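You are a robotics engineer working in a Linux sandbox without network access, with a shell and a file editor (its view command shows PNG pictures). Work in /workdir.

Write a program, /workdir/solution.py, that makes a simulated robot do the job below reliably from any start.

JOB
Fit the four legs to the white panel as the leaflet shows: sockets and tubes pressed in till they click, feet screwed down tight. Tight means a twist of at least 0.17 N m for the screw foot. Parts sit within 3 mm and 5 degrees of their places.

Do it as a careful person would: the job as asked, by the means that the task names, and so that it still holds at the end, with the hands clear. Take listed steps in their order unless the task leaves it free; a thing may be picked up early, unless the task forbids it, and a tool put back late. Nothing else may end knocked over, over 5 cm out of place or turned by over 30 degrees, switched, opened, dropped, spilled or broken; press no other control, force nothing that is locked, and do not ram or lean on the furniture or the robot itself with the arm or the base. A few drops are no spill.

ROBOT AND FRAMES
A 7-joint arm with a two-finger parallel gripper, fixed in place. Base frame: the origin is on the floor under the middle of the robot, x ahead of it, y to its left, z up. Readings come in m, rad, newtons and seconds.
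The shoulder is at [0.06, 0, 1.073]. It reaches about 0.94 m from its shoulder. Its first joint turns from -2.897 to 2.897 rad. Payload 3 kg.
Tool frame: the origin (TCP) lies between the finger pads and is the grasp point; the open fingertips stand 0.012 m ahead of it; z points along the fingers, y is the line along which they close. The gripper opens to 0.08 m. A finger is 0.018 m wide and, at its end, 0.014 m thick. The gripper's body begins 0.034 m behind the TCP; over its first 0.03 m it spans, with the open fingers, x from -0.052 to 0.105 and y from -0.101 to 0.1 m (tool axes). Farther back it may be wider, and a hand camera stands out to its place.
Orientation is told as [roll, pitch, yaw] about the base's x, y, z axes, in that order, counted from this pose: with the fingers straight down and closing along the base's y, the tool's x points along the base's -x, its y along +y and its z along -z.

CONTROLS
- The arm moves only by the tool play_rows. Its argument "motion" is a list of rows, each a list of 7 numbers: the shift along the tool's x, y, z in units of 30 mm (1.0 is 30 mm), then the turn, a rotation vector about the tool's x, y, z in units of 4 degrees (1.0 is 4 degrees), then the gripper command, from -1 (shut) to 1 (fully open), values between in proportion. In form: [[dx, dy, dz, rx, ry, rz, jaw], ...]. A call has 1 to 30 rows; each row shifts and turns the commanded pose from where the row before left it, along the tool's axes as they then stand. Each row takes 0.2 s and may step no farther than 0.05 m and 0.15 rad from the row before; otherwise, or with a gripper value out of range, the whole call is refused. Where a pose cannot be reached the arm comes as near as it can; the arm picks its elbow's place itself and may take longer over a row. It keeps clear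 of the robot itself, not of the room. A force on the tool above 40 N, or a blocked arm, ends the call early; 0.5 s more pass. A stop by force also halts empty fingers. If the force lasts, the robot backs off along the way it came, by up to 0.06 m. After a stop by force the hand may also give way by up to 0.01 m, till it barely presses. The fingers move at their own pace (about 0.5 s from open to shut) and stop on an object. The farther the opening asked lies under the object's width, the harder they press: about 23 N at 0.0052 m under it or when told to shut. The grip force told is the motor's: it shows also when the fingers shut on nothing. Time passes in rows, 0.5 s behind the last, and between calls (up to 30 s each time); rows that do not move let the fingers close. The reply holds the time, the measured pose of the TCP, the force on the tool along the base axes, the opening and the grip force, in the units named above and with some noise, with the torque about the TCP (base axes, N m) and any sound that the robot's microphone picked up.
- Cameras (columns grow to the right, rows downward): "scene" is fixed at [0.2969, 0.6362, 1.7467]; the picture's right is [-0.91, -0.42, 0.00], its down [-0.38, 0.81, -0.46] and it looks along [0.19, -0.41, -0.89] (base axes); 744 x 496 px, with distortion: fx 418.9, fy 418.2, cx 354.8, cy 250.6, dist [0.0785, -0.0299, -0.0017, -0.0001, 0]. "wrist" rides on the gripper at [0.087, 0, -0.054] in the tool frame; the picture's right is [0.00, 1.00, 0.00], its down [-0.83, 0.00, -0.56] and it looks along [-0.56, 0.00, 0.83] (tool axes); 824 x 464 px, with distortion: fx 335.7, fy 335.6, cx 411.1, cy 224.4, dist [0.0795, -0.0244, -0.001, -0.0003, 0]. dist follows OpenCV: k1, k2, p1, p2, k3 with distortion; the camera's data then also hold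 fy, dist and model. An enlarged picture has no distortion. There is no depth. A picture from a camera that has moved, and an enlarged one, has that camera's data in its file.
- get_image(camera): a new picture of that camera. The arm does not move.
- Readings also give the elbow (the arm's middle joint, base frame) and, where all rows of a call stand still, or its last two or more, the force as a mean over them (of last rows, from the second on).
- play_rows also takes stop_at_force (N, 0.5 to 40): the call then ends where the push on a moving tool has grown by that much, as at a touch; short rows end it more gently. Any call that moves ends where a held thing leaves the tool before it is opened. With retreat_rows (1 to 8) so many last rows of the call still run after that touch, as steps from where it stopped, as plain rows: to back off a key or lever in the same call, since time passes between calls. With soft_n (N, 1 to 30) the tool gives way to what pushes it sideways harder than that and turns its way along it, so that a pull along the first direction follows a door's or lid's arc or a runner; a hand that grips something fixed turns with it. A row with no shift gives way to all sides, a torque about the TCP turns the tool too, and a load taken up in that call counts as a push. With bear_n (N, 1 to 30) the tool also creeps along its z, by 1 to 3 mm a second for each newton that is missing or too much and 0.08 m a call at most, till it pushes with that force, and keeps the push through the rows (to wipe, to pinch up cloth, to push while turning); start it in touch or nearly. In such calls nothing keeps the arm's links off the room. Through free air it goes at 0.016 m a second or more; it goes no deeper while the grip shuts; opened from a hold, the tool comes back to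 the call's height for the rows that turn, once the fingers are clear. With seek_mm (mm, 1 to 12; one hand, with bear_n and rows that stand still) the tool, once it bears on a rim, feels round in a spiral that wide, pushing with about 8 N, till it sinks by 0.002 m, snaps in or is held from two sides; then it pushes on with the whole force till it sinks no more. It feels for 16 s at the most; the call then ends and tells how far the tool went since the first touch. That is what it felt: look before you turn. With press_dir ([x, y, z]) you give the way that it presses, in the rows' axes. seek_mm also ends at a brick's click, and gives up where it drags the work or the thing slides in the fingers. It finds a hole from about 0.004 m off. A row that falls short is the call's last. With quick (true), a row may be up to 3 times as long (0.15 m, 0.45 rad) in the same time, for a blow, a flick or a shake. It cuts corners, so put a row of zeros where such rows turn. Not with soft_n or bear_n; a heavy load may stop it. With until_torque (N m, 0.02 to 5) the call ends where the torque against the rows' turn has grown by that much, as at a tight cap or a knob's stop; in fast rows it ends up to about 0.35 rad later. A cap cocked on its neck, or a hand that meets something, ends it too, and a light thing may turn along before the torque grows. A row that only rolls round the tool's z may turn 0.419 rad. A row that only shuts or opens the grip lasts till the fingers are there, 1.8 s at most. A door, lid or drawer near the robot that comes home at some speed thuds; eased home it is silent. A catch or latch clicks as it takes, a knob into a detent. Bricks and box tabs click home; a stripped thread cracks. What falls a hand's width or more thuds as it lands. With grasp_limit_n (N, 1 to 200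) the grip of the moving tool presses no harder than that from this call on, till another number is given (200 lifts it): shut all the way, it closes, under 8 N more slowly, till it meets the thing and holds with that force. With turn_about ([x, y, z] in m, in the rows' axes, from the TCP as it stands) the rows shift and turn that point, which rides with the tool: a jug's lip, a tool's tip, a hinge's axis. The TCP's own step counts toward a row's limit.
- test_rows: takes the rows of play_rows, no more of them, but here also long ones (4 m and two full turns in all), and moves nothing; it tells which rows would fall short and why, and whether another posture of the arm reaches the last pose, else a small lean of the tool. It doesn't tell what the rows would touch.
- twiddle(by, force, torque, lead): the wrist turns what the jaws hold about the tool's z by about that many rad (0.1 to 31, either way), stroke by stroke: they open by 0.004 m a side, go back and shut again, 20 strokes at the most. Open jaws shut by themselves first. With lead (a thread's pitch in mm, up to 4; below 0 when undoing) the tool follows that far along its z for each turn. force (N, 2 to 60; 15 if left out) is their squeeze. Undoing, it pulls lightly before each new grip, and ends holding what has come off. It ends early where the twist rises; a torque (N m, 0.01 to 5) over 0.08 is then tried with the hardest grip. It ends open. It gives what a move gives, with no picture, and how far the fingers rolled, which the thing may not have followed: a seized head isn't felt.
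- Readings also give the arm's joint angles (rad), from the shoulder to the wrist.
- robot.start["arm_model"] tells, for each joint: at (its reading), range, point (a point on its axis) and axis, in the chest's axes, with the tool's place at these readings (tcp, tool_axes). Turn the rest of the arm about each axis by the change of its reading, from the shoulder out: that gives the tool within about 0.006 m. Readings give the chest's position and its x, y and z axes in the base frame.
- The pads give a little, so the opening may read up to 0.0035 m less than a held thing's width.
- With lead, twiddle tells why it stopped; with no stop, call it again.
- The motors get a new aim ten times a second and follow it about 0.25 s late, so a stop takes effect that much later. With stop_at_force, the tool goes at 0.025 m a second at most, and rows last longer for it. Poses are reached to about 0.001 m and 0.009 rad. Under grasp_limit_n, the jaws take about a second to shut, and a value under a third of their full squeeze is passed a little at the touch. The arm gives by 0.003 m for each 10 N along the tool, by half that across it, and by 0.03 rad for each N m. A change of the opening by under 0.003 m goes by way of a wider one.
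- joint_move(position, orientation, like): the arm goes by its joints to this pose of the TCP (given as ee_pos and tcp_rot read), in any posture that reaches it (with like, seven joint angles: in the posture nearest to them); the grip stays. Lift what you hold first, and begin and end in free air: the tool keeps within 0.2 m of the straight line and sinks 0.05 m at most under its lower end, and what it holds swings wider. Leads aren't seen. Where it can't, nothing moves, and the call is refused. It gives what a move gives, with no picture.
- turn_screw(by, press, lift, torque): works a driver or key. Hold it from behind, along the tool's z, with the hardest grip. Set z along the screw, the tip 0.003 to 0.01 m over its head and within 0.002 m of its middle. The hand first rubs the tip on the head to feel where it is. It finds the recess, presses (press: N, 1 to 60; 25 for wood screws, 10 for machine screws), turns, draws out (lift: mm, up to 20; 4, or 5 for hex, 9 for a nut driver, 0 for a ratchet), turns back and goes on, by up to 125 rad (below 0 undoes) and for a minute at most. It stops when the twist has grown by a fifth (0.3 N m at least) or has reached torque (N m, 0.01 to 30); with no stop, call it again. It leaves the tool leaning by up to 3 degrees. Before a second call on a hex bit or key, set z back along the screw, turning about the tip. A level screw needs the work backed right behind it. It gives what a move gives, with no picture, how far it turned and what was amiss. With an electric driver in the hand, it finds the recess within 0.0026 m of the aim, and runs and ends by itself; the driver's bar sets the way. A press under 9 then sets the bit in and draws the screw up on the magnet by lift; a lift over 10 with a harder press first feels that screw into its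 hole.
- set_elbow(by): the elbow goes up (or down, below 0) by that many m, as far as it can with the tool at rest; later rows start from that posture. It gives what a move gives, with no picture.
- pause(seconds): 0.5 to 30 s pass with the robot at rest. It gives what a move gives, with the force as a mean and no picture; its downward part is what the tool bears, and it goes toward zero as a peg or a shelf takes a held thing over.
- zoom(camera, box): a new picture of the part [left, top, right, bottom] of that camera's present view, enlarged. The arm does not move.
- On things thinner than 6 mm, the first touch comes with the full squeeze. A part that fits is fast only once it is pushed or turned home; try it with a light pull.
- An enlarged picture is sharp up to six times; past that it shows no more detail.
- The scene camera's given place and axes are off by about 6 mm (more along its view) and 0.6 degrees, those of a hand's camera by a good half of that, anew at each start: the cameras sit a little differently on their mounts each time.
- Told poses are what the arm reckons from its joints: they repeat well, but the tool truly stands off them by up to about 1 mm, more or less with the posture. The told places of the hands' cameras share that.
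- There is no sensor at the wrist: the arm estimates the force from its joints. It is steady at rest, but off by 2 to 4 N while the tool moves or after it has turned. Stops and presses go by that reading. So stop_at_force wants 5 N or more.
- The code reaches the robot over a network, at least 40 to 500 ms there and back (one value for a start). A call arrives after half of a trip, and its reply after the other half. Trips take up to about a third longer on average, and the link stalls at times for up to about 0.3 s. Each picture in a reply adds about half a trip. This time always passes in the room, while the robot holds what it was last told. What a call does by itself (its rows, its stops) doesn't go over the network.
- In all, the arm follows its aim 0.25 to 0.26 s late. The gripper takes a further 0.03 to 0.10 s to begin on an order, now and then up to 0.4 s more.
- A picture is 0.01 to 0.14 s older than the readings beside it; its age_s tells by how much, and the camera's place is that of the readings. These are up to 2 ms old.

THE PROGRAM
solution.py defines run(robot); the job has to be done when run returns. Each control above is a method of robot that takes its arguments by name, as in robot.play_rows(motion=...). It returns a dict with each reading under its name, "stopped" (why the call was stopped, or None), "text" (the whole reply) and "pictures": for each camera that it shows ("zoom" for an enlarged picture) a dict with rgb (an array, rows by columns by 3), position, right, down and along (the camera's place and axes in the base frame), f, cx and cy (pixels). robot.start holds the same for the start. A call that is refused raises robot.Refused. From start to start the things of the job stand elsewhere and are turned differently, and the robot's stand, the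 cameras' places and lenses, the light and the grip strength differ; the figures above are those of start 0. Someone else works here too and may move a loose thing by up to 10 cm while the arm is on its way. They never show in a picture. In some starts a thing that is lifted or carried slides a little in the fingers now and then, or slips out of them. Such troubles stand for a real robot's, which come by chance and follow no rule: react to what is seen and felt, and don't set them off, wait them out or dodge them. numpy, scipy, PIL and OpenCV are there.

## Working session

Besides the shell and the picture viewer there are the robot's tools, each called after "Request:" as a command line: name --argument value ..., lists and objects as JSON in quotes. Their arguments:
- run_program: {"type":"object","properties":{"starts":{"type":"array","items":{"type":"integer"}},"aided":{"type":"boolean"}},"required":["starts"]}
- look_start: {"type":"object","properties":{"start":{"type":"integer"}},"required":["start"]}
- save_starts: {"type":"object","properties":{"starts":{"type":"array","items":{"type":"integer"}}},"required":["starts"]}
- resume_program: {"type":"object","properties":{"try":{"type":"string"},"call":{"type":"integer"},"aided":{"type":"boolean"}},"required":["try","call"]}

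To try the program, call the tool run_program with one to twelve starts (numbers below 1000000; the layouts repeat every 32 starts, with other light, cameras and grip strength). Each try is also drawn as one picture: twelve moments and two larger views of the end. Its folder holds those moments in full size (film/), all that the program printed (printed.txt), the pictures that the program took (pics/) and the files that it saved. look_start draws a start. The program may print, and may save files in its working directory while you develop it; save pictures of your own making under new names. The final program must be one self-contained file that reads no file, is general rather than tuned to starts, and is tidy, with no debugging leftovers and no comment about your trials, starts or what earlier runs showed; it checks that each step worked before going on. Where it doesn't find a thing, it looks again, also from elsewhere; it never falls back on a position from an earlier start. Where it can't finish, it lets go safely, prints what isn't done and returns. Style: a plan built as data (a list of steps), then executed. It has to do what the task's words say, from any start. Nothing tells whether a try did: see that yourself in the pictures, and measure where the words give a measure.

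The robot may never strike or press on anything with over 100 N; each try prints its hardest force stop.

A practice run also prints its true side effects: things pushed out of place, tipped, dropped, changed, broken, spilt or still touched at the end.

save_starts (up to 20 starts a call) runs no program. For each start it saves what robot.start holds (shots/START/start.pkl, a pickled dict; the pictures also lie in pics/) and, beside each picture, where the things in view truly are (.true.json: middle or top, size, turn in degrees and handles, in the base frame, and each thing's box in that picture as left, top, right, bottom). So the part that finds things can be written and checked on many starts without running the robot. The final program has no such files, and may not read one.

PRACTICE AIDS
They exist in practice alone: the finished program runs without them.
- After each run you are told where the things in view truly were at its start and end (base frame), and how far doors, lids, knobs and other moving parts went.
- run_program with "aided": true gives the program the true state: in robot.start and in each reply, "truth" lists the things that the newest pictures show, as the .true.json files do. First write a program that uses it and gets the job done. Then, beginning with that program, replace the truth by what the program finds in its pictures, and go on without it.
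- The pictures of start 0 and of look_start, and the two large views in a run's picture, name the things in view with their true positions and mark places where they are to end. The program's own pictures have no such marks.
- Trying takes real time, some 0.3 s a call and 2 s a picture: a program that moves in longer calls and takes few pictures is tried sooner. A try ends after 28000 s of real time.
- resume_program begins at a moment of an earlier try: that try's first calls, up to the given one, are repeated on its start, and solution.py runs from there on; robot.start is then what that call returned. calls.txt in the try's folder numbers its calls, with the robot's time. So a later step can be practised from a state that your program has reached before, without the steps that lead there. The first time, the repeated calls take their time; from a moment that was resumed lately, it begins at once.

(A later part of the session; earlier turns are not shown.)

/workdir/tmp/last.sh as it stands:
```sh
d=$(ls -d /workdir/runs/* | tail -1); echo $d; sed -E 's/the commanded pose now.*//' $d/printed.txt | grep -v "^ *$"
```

```bash
cd /workdir && bash tmp/last.sh
```

```text
/workdir/runs/049_start1
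.0035
  x -5 -5 -5 -5 -5 -5 -5 -5 -5 -5 -4 -5 -4 -5 -5 -4
  y -4 -3 -4 -4 -3 -4 -3 -3 -3 -3 -4 -3 -4 -3 -3 -3
  z -3 -3 -3 -3 -3 -3 -3 -3 -3 -3 -3 -3 -3 -3 -3 -3
  yaw 3 -2 1 5 0 4 -2 2 -2 -5 -1 -4 1 -2 -6 0
  ez 1302 1302 1302 1302 1302 1302 1302 1302 1302 1302 1302 1302 1302 1302 1302 1302
23.9 [0.21, 0.29, 1.0732] [1.349, 1.573, -1.576, 1.758, 1.567, 1.576, -1.408] [-0.4 0.7 0.2] None
.02
  x -4 -3 -3 -3 -3 -3 -3 -4 -3 -3 -3 -3 -3 -3 -2 -2
  y -1 -1 0 0 1 2 2 1 2 2 2 2 2 2 2 2
  z -1 0 -1 2 1 1 1 1 2 2 2 2 2 2 3 3
  yaw 3 0 0 -2 1 3 1 1 0 -2 3 -2 -5 0 -2 2
  ez 1081 1088 1096 1103 1103 1103 1103 1110 1110 1110 1111 1111 1112 1112 1113 1113
.05
  x -2 -2 -3 -2 -2 -2 -2 -2 -3 -3 -2 -2 -2 -4 -1 -1
  y 2 2 3 2 2 2 2 2 1 0 0 0 -1 0 -2 -1
  z 3 3 2 3 3 3 3 3 -5 -4 -4 -4 -4 -5 -4 -4
  yaw -2 4 -2 1 2 0 1 2 -4 0 0 -6 -2 -3 3 -2
  ez 1114 1114 1110 1111 1111 1111 1112 1112 1109 1110 1111 1112 1113 1111 1112 1113
.14 soft
  x -1 -1 -2 -2 -2 -3 -3 -3 -3 -3 -2 -2 -2 0 1 -2 9 2 -1 -1 -1 -1 -1 -1
  y 0 0 1 2 2 2 2 3 3 3 3 4 7 -3 1 1 2 -6 -4 -5 -2 -2 4 4
  z -4 -4 -4 -4 -4 -4 -5 -5 -5 -5 -4 -4 -3 -5 6 2 0 -1 -1 -4 -1 -5 0 -3
  yaw 2 1 0 -4 -2 -1 -3 -4 -5 -2 -1 -4 2 -1 2 0 1 4 -2 0 1 5 1 2
  ez 1114 1115 1116 1117 1118 1119 1120 1120 1121 1122 1123 1123 1127 1131 1135 1138 1142 1146 1149 1153 1157 1161 1166 1170
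.14 torque
  x -1 -1 0 0 -2 0 0 1 2 2 3 3 -2 -2 1 1 2 0 3 4 3 1 -2 2
  y 3 3 1 2 1 0 0 0 4 -1 -1 -2 -7 -2 -1 3 1 -1 -1 -2 1 2 -3 -2
  z -1 -1 0 0 -2 -1 -1 4 -7 -5 -5 -4 -5 -3 -1 -2 1 0 2 1 1 -1 -2 0
  yaw -3 -1 -3 -4 -3 -1 -1 -2 -3 -1 -5 -4 2 6 0 3 3 4 4 0 3 3 2 2
  ez 1165 1164 1160 1160 1155 1155 1155 1150 1149 1145 1145 1141 1145 1149 1148 1152 1152 1156 1156 1160 1160 1164 1165 1169
.14
  x 1 2 4 5 0 2 -2 -1 0 -3 -5 -4 -5 -6 3 -5 -4 -4 2 6 2 1 -1 0
  y -2 -2 -3 -3 -3 2 -2 -1 1 -3 -1 0 0 4 4 -2 2 1 -1 0 2 1 4 -2
  z 1 1 4 -2 -3 -2 -1 1 6 -4 0 0 -1 -2 2 3 0 8 6 -8 2 2 0 1
  yaw -3 1 2 -4 0 -1 -2 3 -4 -1 -5 -2 4 2 2 3 1 1 2 3 -1 3 6 2
  ez 1165 1165 1160 1159 1159 1154 1154 1150 1150 1145 1145 1141 1145 1145 1149 1149 1153 1157 1156 1160 1160 1164 1165 1169
```

```bash
cd /workdir && ls && wc -l src/* && cat build.sh && cat src/a_base.py src/c_arm.py
```

```text
__pycache__
build.sh
dev
pics
runs
shots
solution.py
src
start0
tmp
  203 src/a_base.py
  241 src/b_see.py
   85 src/c_arm.py
   82 src/d_room.py
  410 src/e_job.py
    4 src/f_debug.py
   40 src/x_collect.py
   46 src/x_screw.py
 1111 total
cd /workdir; cat src/[a-m]_*.py $@ > solution.py; python -m py_compile solution.py
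"""Fit four legs (socket, tube, screw foot) to the cabinet's bottom panel."""
import itertools
from dataclasses import dataclass, field, replace

import cv2
import numpy as np
from scipy.ndimage import map_coordinates
from scipy.optimize import least_squares
from scipy.spatial.transform import Rotation

# ------------------------------------------------------------------ geometry

UP = np.array([0.0, 0.0, 1.0])
FINGERS_DOWN = np.diag([-1.0, 1.0, -1.0])
SHOULDER = np.array([0.06, 0.0, 1.073])
TABLE_Z = 0.74
PANEL_Z = TABLE_Z + 0.018
PANEL_HALF = np.array([0.13, 0.18])
SQUARE = np.array([[1, 1], [1, -1], [-1, -1], [-1, 1]])
LEG_PLACES = SQUARE * [0.080, 0.128]
PEGS = SQUARE * 0.016


class Failure(Exception):
    """A step did not work."""


def turn(rotvec):
    return Rotation.from_rotvec(rotvec).as_matrix()


def heading(angle):
    return np.array([np.cos(angle), np.sin(angle), 0.0])


def wrap(angle, period=2 * np.pi):
    return (angle + period / 2) % period - period / 2


def at_height(xy, z):
    xy = np.asarray(xy, float)[..., :2]
    return np.concatenate([xy, np.full(xy.shape[:-1] + (1,), z)], axis=-1)


def apart(a, b):
    """Level distance."""
    return np.linalg.norm(np.asarray(a)[..., :2] - np.asarray(b)[..., :2], axis=-1)


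def bearing(p):
    return np.arctan2(p[1] - SHOULDER[1], p[0] - SHOULDER[0])


@dataclass
class Pose:
    """A tool pose: the yaw is not wrapped, the lean is a level vector (rad) the fingers point toward."""
    p: np.ndarray
    yaw: float
    lean: np.ndarray = field(default_factory=lambda: np.zeros(3))

    @property
    def axes(self):
        return turn(np.cross(self.lean, UP)) @ turn(self.yaw * UP) @ FINGERS_DOWN

    def shifted(self, by):
        return replace(self, p=self.p + by)

    def at(self, z):
        return replace(self, p=at_height(self.p, z))

    def toward(self, other, share):
        return Pose(self.p + share * (other.p - self.p), self.yaw + share * (other.yaw - self.yaw),
                    self.lean + share * (other.lean - self.lean))


def pose_from(p, axes, yaw_near):
    level = at_height(axes[:, 2], 0)
    lean = level / max(np.linalg.norm(level), 1e-9) * np.arctan2(np.linalg.norm(level), -axes[2, 2])
    spin = turn(np.cross(lean, UP)).T @ axes @ FINGERS_DOWN
    return Pose(np.array(p, float), yaw_near + wrap(np.arctan2(spin[1, 0], spin[0, 0]) - yaw_near), lean)


def stretch(pose):
    """How far the wrist must be from the shoulder; the straight arm gives 0.719 m."""
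    along = pose.axes[:, 2]
    d = pose.p - 0.207 * along - SHOULDER
    return np.hypot(np.linalg.norm(np.cross(d, along)) - 0.088, d @ along)


# ------------------------------------------------------------------ pictures

class View:
    """A picture with its camera; mount corrects the told place and axes (shift, rotation vector)."""

    def __init__(self, picture, mount=np.zeros(6)):
        self.picture = picture
        self.rgb = np.asarray(picture["rgb"], np.float32)
        self.size = np.array(self.rgb.shape[1::-1])
        self.focal = np.array([picture["f"], picture.get("fy") or picture["f"]])
        self.centre = np.array([picture["cx"], picture["cy"]])
        self.dist = np.zeros(5) if picture.get("dist") is None else np.array(picture["dist"], float)
        self.set_mount(mount)

    def set_mount(self, mount):
        told = np.stack([self.picture[k] for k in ("right", "down", "along")], axis=1)
        self.eye = self.picture["position"] + told @ mount[:3]
        self.axes = told @ turn(mount[3:])

    def depth(self, points):
        return (points - self.eye) @ self.axes[:, 2]

    def project(self, points):
        local = (points - self.eye) @ self.axes
        z = np.maximum(local[..., 2], 1e-3)
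        x, y = local[..., 0] / z, local[..., 1] / z
        k1, k2, p1, p2, k3 = self.dist
        r2 = np.minimum(x * x + y * y, 2.5)
        gain = 1 + r2 * (k1 + r2 * (k2 + r2 * k3))
        return self.centre + self.focal * np.stack([x * gain + 2 * p1 * x * y + p2 * (r2 + 2 * x * x),
                                                    y * gain + p1 * (r2 + 2 * y * y) + 2 * p2 * x * y], axis=-1)

    def on_plane(self, pixels, z):
        flat = (np.asarray(pixels, float).reshape(-1, 1, 2) - self.centre) / self.focal
        flat = cv2.undistortPointsIter(flat, np.eye(3), self.dist, None, None, (3, 30, 1e-9))
        rays = at_height(flat[:, 0], 1) @ self.axes.T
        return self.eye + rays * ((z - self.eye[2]) / np.minimum(rays[:, 2], -1e-3))[:, None]

    def shows(self, pixels, margin=0):
        return np.all((pixels >= margin) & (pixels <= self.size - 1 - margin), axis=-1)


def dark_spots(view):
    """Pixel centres of the dark round spots on a bright ground that are as large as a peg hole."""
    grey = view.rgb.mean(axis=2)
    span = int(0.018 * view.focal[0] / (view.eye[2] - PANEL_Z)) | 1
    ground = cv2.morphologyEx(cv2.GaussianBlur(grey, (0, 0), 1), cv2.MORPH_CLOSE, np.ones((span, span), np.uint8))
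    dark = 1 - grey / np.maximum(ground, 1)
    _, _, stats, middles = cv2.connectedComponentsWithStats(((dark > 0.42) & (ground > 45)).astype(np.uint8))
    spots = []
    for (x, y, w, h, area), middle in zip(stats[1:], middles[1:]):
        if area < 5 or not view.shows(np.array([[x, y], [x + w, y + h]]), 3).all():
            continue
        a, b, c = view.on_plane(middle + np.array([[0, 0], [1, 0], [0, 1]]), PANEL_Z)
        if 0.4 < area * abs(np.cross(b - a, c - a)[2]) / (np.pi * 0.004 ** 2) < 1.8 and area > 0.45 * w * h:
            weight = np.clip(dark[y - 2:y + h + 2, x - 2:x + w + 2] - 0.15, 0, 0.45)
            rows, columns = np.mgrid[y - 2:y + h + 2, x - 2:x + w + 2]
            spots.append(np.array([(weight * columns).sum(), (weight * rows).sum()]) / weight.sum())
    return np.array(spots).reshape(-1, 2)


def panel_points(panel, local):
    """Points given in the plane of the panel (x, y, yaw), in the base frame."""
    return at_height(local, 0) @ turn(panel[2] * UP).T + at_height(panel, PANEL_Z)


ALL_HOLES = (LEG_PLACES[:, None] + PEGS).reshape(-1, 2)


def find_panel(views):
    """The panel (x, y, yaw) from the pattern of its holes, or None."""
    model = ALL_HOLES @ [1, 1j]
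    pairs = np.array([(a, b) for a, b in itertools.permutations(model, 2) if abs(a - b) > 0.28 and a.imag > 0])
    best, most = None, 9
    for view in views:
        spots = dark_spots(view)
        if len(spots) <= most:
            continue
        seen = view.on_plane(spots, PANEL_Z)[:, :2] @ [1, 1j]
        for a, b in itertools.permutations(seen, 2):
            factors = (b - a) / (pairs[:, 1] - pairs[:, 0])
            for k in np.flatnonzero(abs(abs(factors) - 1) < 0.04):
                middle = a - factors[k] * pairs[k, 0]
                hits = (abs((middle + factors[k] * model)[:, None] - seen).min(axis=1) < 0.004).sum()
                if hits > most:
                    best, most = np.array([middle.real, middle.imag, np.angle(factors[k])]), hits
    if best is not None:
        best[2] = bearing(best) + wrap(best[2] - bearing(best), np.pi)
    return best


def calibrate(views, panel):
    """Fit the hand camera's mount and the panel's pose to the holes in several views."""
    spots = [dark_spots(view) for view in views]
    x = np.r_[np.zeros(6), panel]

    def misses(x, matches):
        holes = panel_points(x[6:], ALL_HOLES)
        for view in views:
            view.set_mount(x[:6])
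        return np.concatenate([(view.project(holes[k]) - pixels).ravel() for view, k, pixels in matches])

    for reach in (0.013, 0.003):
        matches = []
        for view, pixels in zip(views, spots):
            if len(pixels):
                view.set_mount(x[:6])
                gaps = apart(panel_points(x[6:], ALL_HOLES)[:, None], view.on_plane(pixels, PANEL_Z))
                k = np.flatnonzero(gaps.min(axis=1) < reach)
                matches.append((view, k, pixels[gaps.argmin(axis=1)[k]]))
        if sum(len(k) >= 4 for _, k, _ in matches) < 4:
            raise Failure("too few of the panel's holes were seen")
        x = least_squares(misses, x, args=(matches,), loss="soft_l1", f_scale=0.3, x_scale=0.001).x
    return x[:6], x[6:], np.median(abs(misses(x, matches)))


# ------------------------------------------------------------------ the arm

def as_told(pose):
    """Position and angles in the robot's own steps, so that no rounding adds up from row to row."""
    angles = Rotation.from_matrix(pose.axes @ FINGERS_DOWN).as_euler("xyz", degrees=True)
    return pose.p.round(4), np.radians(angles.round(1))


def axes_of(angles):
    return Rotation.from_euler("xyz", angles).as_matrix() @ FINGERS_DOWN


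class Arm:
    """Moves the robot and keeps track of the pose that it was last told."""

    def __init__(self, robot):
        self.robot = robot
        self.reply = robot.start
        self.aim = self.measured()
        self.opening = 0.08
        self.sounds = []

    def measured(self):
        p = self.reply["ee_pos"]
        return pose_from(p, axes_of(self.reply["tcp_rot"]), bearing(p) - self.reply["joint angles"][6])

    @property
    def p(self):
        return np.array(self.reply["ee_pos"])

    @property
    def width(self):
        return self.reply["width"]

    @property
    def force(self):
        return np.array(self.reply.get("mean force", self.reply["wrist_force"]))

    def note(self, reply):
        self.reply = reply
        heard = reply.get("heard") or []
        self.sounds += heard.replace(",", " ").split() if isinstance(heard, str) else list(heard)
        return reply["stopped"]

    def rows_through(self, poses):
        rows, told = [], [as_told(pose) for pose in [self.aim] + poses]
        for (a, before), (b, after) in zip(told, told[1:]):
            axes = axes_of(before)
            spin = Rotation.from_matrix(axes.T @ axes_of(after)).as_rotvec()
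            rows.append(np.r_[(b - a) @ axes / 0.03, spin / np.radians(4), self.opening / 0.04 - 1].tolist())
        return rows

    def follow(self, poses, **options):
        """Go through the poses, one a row; returns why it stopped early, or None."""
        for first in range(0, len(poses), 30):
            batch = poses[first:first + 30]
            stopped = self.note(self.robot.play_rows(motion=self.rows_through(batch), **options))
            self.aim = self.measured() if stopped else batch[-1]
            if stopped:
                return stopped
        return None

    def move(self, *goals, step=0.045, spin=0.14, rest=0, **options):
        """Go in straight lines from goal to goal."""
        poses = []
        for a, b in zip((self.aim,) + goals, goals):
            angle = abs(b.yaw - a.yaw) + np.linalg.norm(b.lean - a.lean)
            count = int(np.ceil(max(np.linalg.norm(b.p - a.p) / step, angle / spin) - 1e-6))
            poses += [a.toward(b, (k + 1) / count) for k in range(count)]
        return self.follow(poses + [goals[-1]] * rest, **options)

    def settle(self, goal):
        """Go by the joints to a pose nearby, elbow up, in free air: this ends any drift of pose and posture."""
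        p, angles = as_told(goal)
        like = np.array(self.reply["joint angles"])
        like[[0, 2]] += np.clip(like[2], -0.5, 0.5) * np.array([np.cos(like[1]), -1])
        stopped = self.note(self.robot.joint_move(position=p.tolist(), orientation=angles.tolist(), like=like.tolist()))
        self.aim = self.measured() if stopped else goal
        return stopped

    def grip(self, opening, squeeze=200, rows=2):
        self.opening = opening
        return self.follow([self.aim] * rows, grasp_limit_n=squeeze)
```

```bash
cd /workdir && cat src/b_see.py src/d_room.py
```

```text
# ------------------------------------------------------------------ the parts

def circle(radius, count=32, middle=(0, 0)):
    angles = (np.arange(count) + 0.5) * 2 * np.pi / count
    return np.asarray(middle) + radius * np.stack([np.cos(angles), np.sin(angles)], axis=1)


def prism(outline, low, high):
    return np.concatenate([at_height(outline, low), at_height(outline, high)])


def disc(radius, z):
    return at_height(np.concatenate([circle(radius, 12), circle(radius / 2, 4)]), z)


@dataclass(eq=False)
class Kind:
    """A shape, standing upright on its origin."""
    name: str
    solids: list            # corners of the convex pieces
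    within: np.ndarray      # points that are seen on it from anywhere above
    around: np.ndarray      # points that are mostly seen beside it
    shade: tuple            # least and most brightness, against the bench beside it


PLATE = circle(0.007) + 0.020 * np.sign(circle(1))
SOCKET = Kind("socket", [prism(PLATE, 0.010, 0.014), prism(circle(0.0205), 0.014, 0.036)]
              + [prism(circle(0.00375, 8, peg), 0, 0.010) for peg in PEGS],
              np.concatenate([disc(0.024, 0.014), disc(0.017, 0.036)]), at_height(circle(0.041, 20), 0.014), (0, 0.95))
TUBE = Kind("tube", [prism(circle(0.016), 0, 0.068), prism(circle(0.0205), 0.068, 0.072),
                     prism(circle(0.0135), 0.072, 0.088)],
            np.concatenate([disc(0.017, 0.072), disc(0.010, 0.088)]), at_height(circle(0.027, 20), 0.072), (0, 0.95))
FOOT = Kind("foot", [prism(circle(0.0205), 0, 0.019), prism(circle(0.024), 0.019, 0.032)],
            disc(0.0205, 0.032), at_height(circle(0.031, 20), 0.028), (0.9, 2.0))
SHEET = np.array([[-0.0965, -0.21, 0], [-0.0965, 0.21, 0], [0.04, 0.21, 0.265], [0.04, -0.21, 0.265]])
LEAFLET = Kind("leaflet", [SHEET], np.linspace([-0.088, -0.2, 0.016], [-0.088, 0.2, 0.016], 21),
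               np.concatenate([np.linspace([-0.106, -0.2, 0], [-0.106, 0.2, 0], 11),
                               [[x, y, 0] for x in (-0.093, -0.085) for y in (-0.225, 0.225)]]), (0, np.inf))


@dataclass(eq=False)
class Thing:
    kind: Kind
    p: np.ndarray
    axes: np.ndarray = field(default_factory=lambda: np.eye(3))

    def place(self, local):
        return local @ self.axes.T + self.p

    @property
    def yaw(self):
        return np.arctan2(self.axes[1, 0], self.axes[0, 0])


# ------------------------------------------------------------------ finding things

FINGER_HULLS = [np.array([[x, y, z] for x in (-half, half) for y, z in side]) for half, side in (
    (0.0105, [(-0.001, 0.0135), (0.015, 0.0135), (0.017, -0.011), (-0.001, -0.011)]),
    (0.012, [(0.005, -0.008), (0.017, -0.006), (0.028, -0.03), (0.028, -0.05), (0.006, -0.05)]))]


def warmth(rgb):
    return np.log((rgb[..., 0] + 4) / (rgb[..., 2] + 4))


def bench_colour(views, panel):
    """The bench's colour, taken all round the panel."""
    ring = circle(1, 200)
    ring = at_height(panel_points(panel, ring / abs(ring).max(axis=1)[:, None] * (PANEL_HALF + 0.04)), TABLE_Z)
    colours = np.concatenate([sample(view.rgb, pixels[view.shows(pixels)])
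                              for view in views for pixels in [view.project(ring)]])
    return np.median(colours[warmth(colours) > np.percentile(warmth(colours), 80) - 0.12], axis=0)


def sample(image, pixels):
    where = [pixels[..., 1], pixels[..., 0]]
    if image.ndim == 2:
        return map_coordinates(image, where, order=1, mode="nearest")
    return np.stack([sample(image[..., k], pixels) for k in range(3)], axis=-1)


def prepare(view, bench, hand, width):
    """Mark what is not wood (plain), how bright it is against the bench, and what the fingers leave free."""
    view.smooth = cv2.GaussianBlur(view.rgb, (0, 0), 1.0)
    view.plain = np.clip((warmth(bench) - warmth(view.smooth) - 0.05) / 0.13, 0, 1)
    view.light = (view.smooth[..., 2] + 4) / (bench[2] + 4)
    view.free = np.ones(view.plain.shape, np.float32)
    for corners, side in itertools.product(FINGER_HULLS, (1, -1)):
        pixels = view.project((corners + [0, width / 2, 0]) * [1, side, 1] @ hand.axes.T + hand.p)
        cv2.fillConvexPoly(view.free, cv2.convexHull(pixels.astype(np.int32)), 0)
    return view


def visible(view, pixels):
    return view.shows(pixels, 1) & (sample(view.free, pixels) > 0.99)


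def likeness(kind, places, views):
    """For each place: how much it looks as if an upright part of that kind stood there, 0 to 1."""
    total, count = np.zeros(len(places)), np.zeros(len(places))
    for view in views:
        inner, outer = (view.project(places[:, None] + points) for points in (kind.within, kind.around))
        shown = visible(view, inner).all(axis=1)
        inner, outer = inner[shown], outer[shown]
        wood = (1 - sample(view.plain, outer)) * visible(view, outer)
        shade = sample(view.light, inner).mean(axis=1) * wood.sum(axis=1) / (
            (sample(view.light, outer) * wood).sum(axis=1) + 1e-6)
        suits = np.where((shade > kind.shade[0]) & (shade < kind.shade[1]), 1, 0.3)
        total[shown] += sample(view.plain, inner).mean(axis=1) ** 3 * np.sqrt(wood.mean(axis=1)) * suits
        count[shown] += 1
    return total / (count + 0.2)


def outline(thing, view, spacing):
    """Points of the thing (in its own frame) on its outline in the view, with outward normals in the picture."""
    hulls = []
    for corners in thing.kind.solids:
        pixels = view.project(thing.place(corners)).astype(np.float32)
        order = cv2.convexHull(pixels, returnPoints=False)[:, 0]
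        hulls.append((corners[order], pixels[order]))
    points, normals = [], []
    for corners, pixels in hulls:
        sides = np.roll(pixels, -1, axis=0) - pixels
        lengths = np.linalg.norm(sides, axis=1) + 1e-9
        along = np.interp(np.arange(0, lengths.sum() - 0.01, spacing), np.r_[0, lengths.cumsum()],
                          np.arange(len(sides) + 1))
        k, share = along.astype(int), (along % 1)[:, None]
        keep = [all(other is pixels or cv2.pointPolygonTest(other, (float(u), float(v)), True) < -1.5
                    for _, other in hulls) for u, v in pixels[k] + share * sides[k]]
        points.append((corners[k] + share * (np.roll(corners, -1, axis=0)[k] - corners[k]))[keep])
        normals.append((sides[k][:, ::-1] * [1, -1] / lengths[k, None])[keep])
    return np.concatenate(points), np.concatenate(normals)


def edges(thing, view, reach):
    """Seek the outline's edges up to reach (m) off: the points, normals, found pixels and how many were sought."""
    scale = view.focal[0] / max(view.depth(thing.place(thing.kind.within.mean(axis=0))), 0.04)
    points, normals = outline(thing, view, max(3.0, 0.001 * scale))
    pixels = view.project(thing.place(points))
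    shown = visible(view, pixels + 4 * normals) & visible(view, pixels - 4 * normals)
    points, normals, pixels = points[shown], normals[shown], pixels[shown]
    span = int(max(2, reach * scale)) + 4
    steps = np.arange(-span, span + 1)
    line = pixels[:, None] + steps[:, None] * normals[:, None]
    plain, light, free = sample(view.plain, line), sample(view.light, line), visible(view, line)
    colour = sample(view.smooth, line)
    brighter = np.clip(np.log(light[:, 6:] / light[:, :-6]) / 0.15 - 1, 0, 1) * (light[:, 6:] > 0.75)
    sure = plain[:, :-6] * np.maximum(1 - plain[:, 6:], brighter) * free[:, 6:] * free[:, :-6]
    slope = np.linalg.norm(colour[:, 4:-2] - colour[:, 2:-4], axis=2)
    best = 1 + (slope * (sure > 0.4) / (1 + (steps[3:-3] / span) ** 2))[:, 1:-1].argmax(axis=1)
    before, peak, after = (slope[np.arange(len(best)), best + k] for k in (-1, 0, 1))
    found = (sure[np.arange(len(best)), best] > 0.4) & (peak >= before) & (peak > after)
    offset = steps[3:-3][best] + 0.5 * (after - before) / np.maximum(2 * peak - before - after, 1e-6)
    return points[found], normals[found], (pixels + offset[:, None] * normals)[found], len(points)


ON_BENCH = np.diag([0.02, 0.02, 0, 0, 0, 1.0])[[0, 1, 5]]


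def fit(thing, views, freedom=ON_BENCH, reaches=(0.006, 0.003, 0.0015), pivot=None):
    """Move the thing till its outline lies on the edges in the views.

    Each row of freedom is a likely motion: a shift and a rotation vector about the pivot.
    Returns the moved thing and the share of its outline that the views bear out.
    """
    pivot = thing.p if pivot is None else pivot

    def moved(x):
        motion = x @ freedom
        spin = turn(motion[3:])
        return Thing(thing.kind, pivot + spin @ (thing.p - pivot) + motion[:3], spin @ thing.axes)

    def misses(x, found):
        trial = moved(x)
        return np.concatenate([((view.project(trial.place(points)) - pixels) * normals).sum(axis=1)
                               for view, (points, normals, pixels, _) in zip(views, found)] + [x])

    x = np.zeros(len(freedom))
    for reach in reaches:
        found = [edges(moved(x), view, reach) for view in views]
        x = least_squares(misses, x, args=(found,), loss="cauchy", f_scale=reach / 0.0015, max_nfev=20).x
    close = (abs(misses(x, found)[:-len(x)]) < 2).sum()
    return moved(x), close / max(sum(sought for *_, sought in found), 30)


def fit_standing(kind, place, views):
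    if kind is not SOCKET:
        return fit(Thing(kind, place), views, ON_BENCH[:2])
    return max((fit(Thing(kind, place, turn(yaw * UP)), views) for yaw in np.radians([0, 30, 60])),
               key=lambda result: result[1])


def grid(middle, half, pitch):
    axes = [np.arange(-h, h + pitch / 2, pitch) for h in np.broadcast_to(half, 2)]
    return np.stack(np.meshgrid(*axes), axis=-1).reshape(-1, 2) + np.asarray(middle)[:2]


def find_standing(views, places):
    """The upright parts at the given places on the bench, the surest first."""
    found = []
    for kind in (SOCKET, TUBE, FOOT):
        left = at_height(places, TABLE_Z)
        for view in views:
            pixels = view.project(left + kind.within.mean(axis=0))
            left = left[~visible(view, pixels) | (sample(view.plain, pixels) > 0.3)]
        scores = likeness(kind, left, views)
        for _ in range(8):
            if len(scores) == 0 or scores.max() < 0.35:
                break
            place, score = left[scores.argmax()], scores.max()
            scores[apart(left, place) < 0.04] = 0
            part, support = fit_standing(kind, place, [v for v in views if v.shows(v.project(place))])
            if support > 0.4:
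                found.append((score * support, part))
    parts = []
    for score, part in sorted(found, key=lambda entry: -entry[0]):
        part.score = score  #DBG
        if all(apart(part.p, other.p) > 0.038 for other in parts):
            parts.append(part)
    return parts


def find_leaflet(views, panel):
    """The leaflet that stands beyond the panel, or None."""
    places = at_height(panel_points(panel, grid([0.35, 0], [0.12, 0.26], 0.012)), TABLE_Z)
    best, most = None, 0.3
    for yaw in panel[2] + np.radians(np.arange(-24, 25, 3)):
        axes = turn(yaw * UP)
        total, count = np.zeros((2, len(places), len(LEAFLET.within) + len(LEAFLET.around)))
        for view in views:
            pixels = view.project(places[:, None] + np.concatenate([LEAFLET.within, LEAFLET.around]) @ axes.T)
            shown = visible(view, pixels)
            total += sample(view.plain, pixels) * shown
            count += shown
        inner, outer = np.split((total + 0.05) / (count + 0.1), [len(LEAFLET.within)], axis=1)
        scores = inner.mean(axis=1) ** 2 * (1 - outer.mean(axis=1))
        if scores.max() > most:
            best, most = Thing(LEAFLET, places[scores.argmax()], axes), scores.max()
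    return best and fit(best, views, reaches=(0.012, 0.006, 0.003))[0]


# ------------------------------------------------------------------ room for the hand

HAND_BOXES = np.array([[[-0.024, -0.102, -0.11], [0.024, 0.102, -0.034]],
                       [[-0.053, -0.02, -0.11], [0.113, 0.02, -0.046]],
                       [[-0.055, -0.055, -0.30], [0.055, 0.055, -0.10]]])
FINGER_BOXES = np.array([[[-0.0095, 0, -0.012], [0.0095, 0.016, 0.013]],
                         [[-0.011, 0.005, -0.04], [0.011, 0.027, -0.012]]])
BOX_CORNERS = np.array(list(itertools.product((False, True), repeat=3)))
MOST_STRETCH = 0.7155


def skin(thing):
    """Points all over a thing."""
    if thing.kind is LEAFLET:
        face = np.linspace(np.linspace(SHEET[0], SHEET[1], 36), np.linspace(SHEET[3], SHEET[2], 36), 25)
        props = np.linspace(face[:, [0, -1]], face[:, [0, -1]] * [0, 1, 0] + [0.0965, 0, 0], 12)
        return thing.place(np.concatenate([face.reshape(-1, 3), props.reshape(-1, 3)]))
    return thing.place(np.concatenate([
        np.linspace(low[::2], high[::2], 2 + int((high[0, 2] - low[0, 2]) / 0.012)).reshape(-1, 3)
        for low, high in (np.split(corners, 2) for corners in thing.kind.solids)]))


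class Room:
    """Tells how near the hand, and what it holds, come to the things on the bench."""

    def __init__(self, panel, things):
        self.panel = panel
        edge = np.linspace(SQUARE, np.roll(SQUARE, 1, axis=0), 36).reshape(-1, 2)
        jig = panel_points(panel, edge * (PANEL_HALF + 0.02)) - 0.006 * UP
        self.points = np.concatenate([panel_points(panel, edge * PANEL_HALF), jig] + [skin(t) for t in things])

    def floor(self, points):
        local = (points - at_height(self.panel, 0)) @ turn(self.panel[2] * UP)
        return np.where((abs(local[..., :2]) < PANEL_HALF).all(axis=-1), PANEL_Z, TABLE_Z)

    def gap(self, pose, opening, held=None):
        left = FINGER_BOXES + [0, opening / 2, 0]
        boxes = [HAND_BOXES, left, np.sort(left * [1, -1, 1], axis=1)]
        corners = np.concatenate([np.where(BOX_CORNERS, high, low) for low, high in np.concatenate(boxes)])
        corners = corners @ pose.axes.T + pose.p
        least = (corners[:, 2] - self.floor(corners)).min() + 0.004
        local = (self.points[apart(self.points, pose.p) < 0.28] - pose.p) @ pose.axes
        frames = [(local, np.concatenate(boxes))]
        if held:
            shape = np.concatenate(held.kind.solids)
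            frames.append(((local - held.p) @ held.axes, np.array([[shape.min(axis=0), shape.max(axis=0)]])))
        for points, limits in frames:
            outside = np.maximum(np.maximum(limits[:, :1] - points, points - limits[:, 1:]), 0)
            least = min(least, np.sqrt((outside ** 2).sum(axis=2).min(initial=1)))
        return least

    def way_gap(self, poses, opening, held=None, enough=0.0):
        least = 1.0
        for a, b in zip(poses, poses[1:]):
            length = np.linalg.norm(b.p - a.p) + 0.11 * (abs(b.yaw - a.yaw) + np.linalg.norm(b.lean - a.lean))
            for share in np.linspace(0, 1, 2 + int(length / 0.02)):
                pose = a.toward(b, share)
                least = min(least, self.gap(pose, opening, held) if stretch(pose) < MOST_STRETCH + 0.002 else -1)
                if least <= enough:
                    return least
        return least

    def route(self, start, goal, opening, held=None):
        """Poses that lead up, across and down to the goal, no higher than the things between ask for."""
        def drawn_in(pose):
            return pose.shifted(min(0, 0.55 - apart(pose.p, SHOULDER)) * heading(bearing(pose.p)))

        best, widest = None, 0.003
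        wanted = min(0.02, min(self.gap(pose, opening, held) for pose in (start, goal)) - 0.002)
        for z in max(start.p[2], goal.p[2]) + np.arange(0, 0.25, 0.025):
            a, b = start.at(z), goal.at(z)
            for way in ([a, b], [a, drawn_in(a), b], [a, drawn_in(b), b], [a, drawn_in(a), drawn_in(b), b]):
                gap = self.way_gap(way, opening, held, widest)
                if gap > widest:
                    best, widest = way + [goal], gap
                    if gap >= wanted:
                        return best
        if best is None:
            raise Failure("there is no clear way for the hand")
        return best
```

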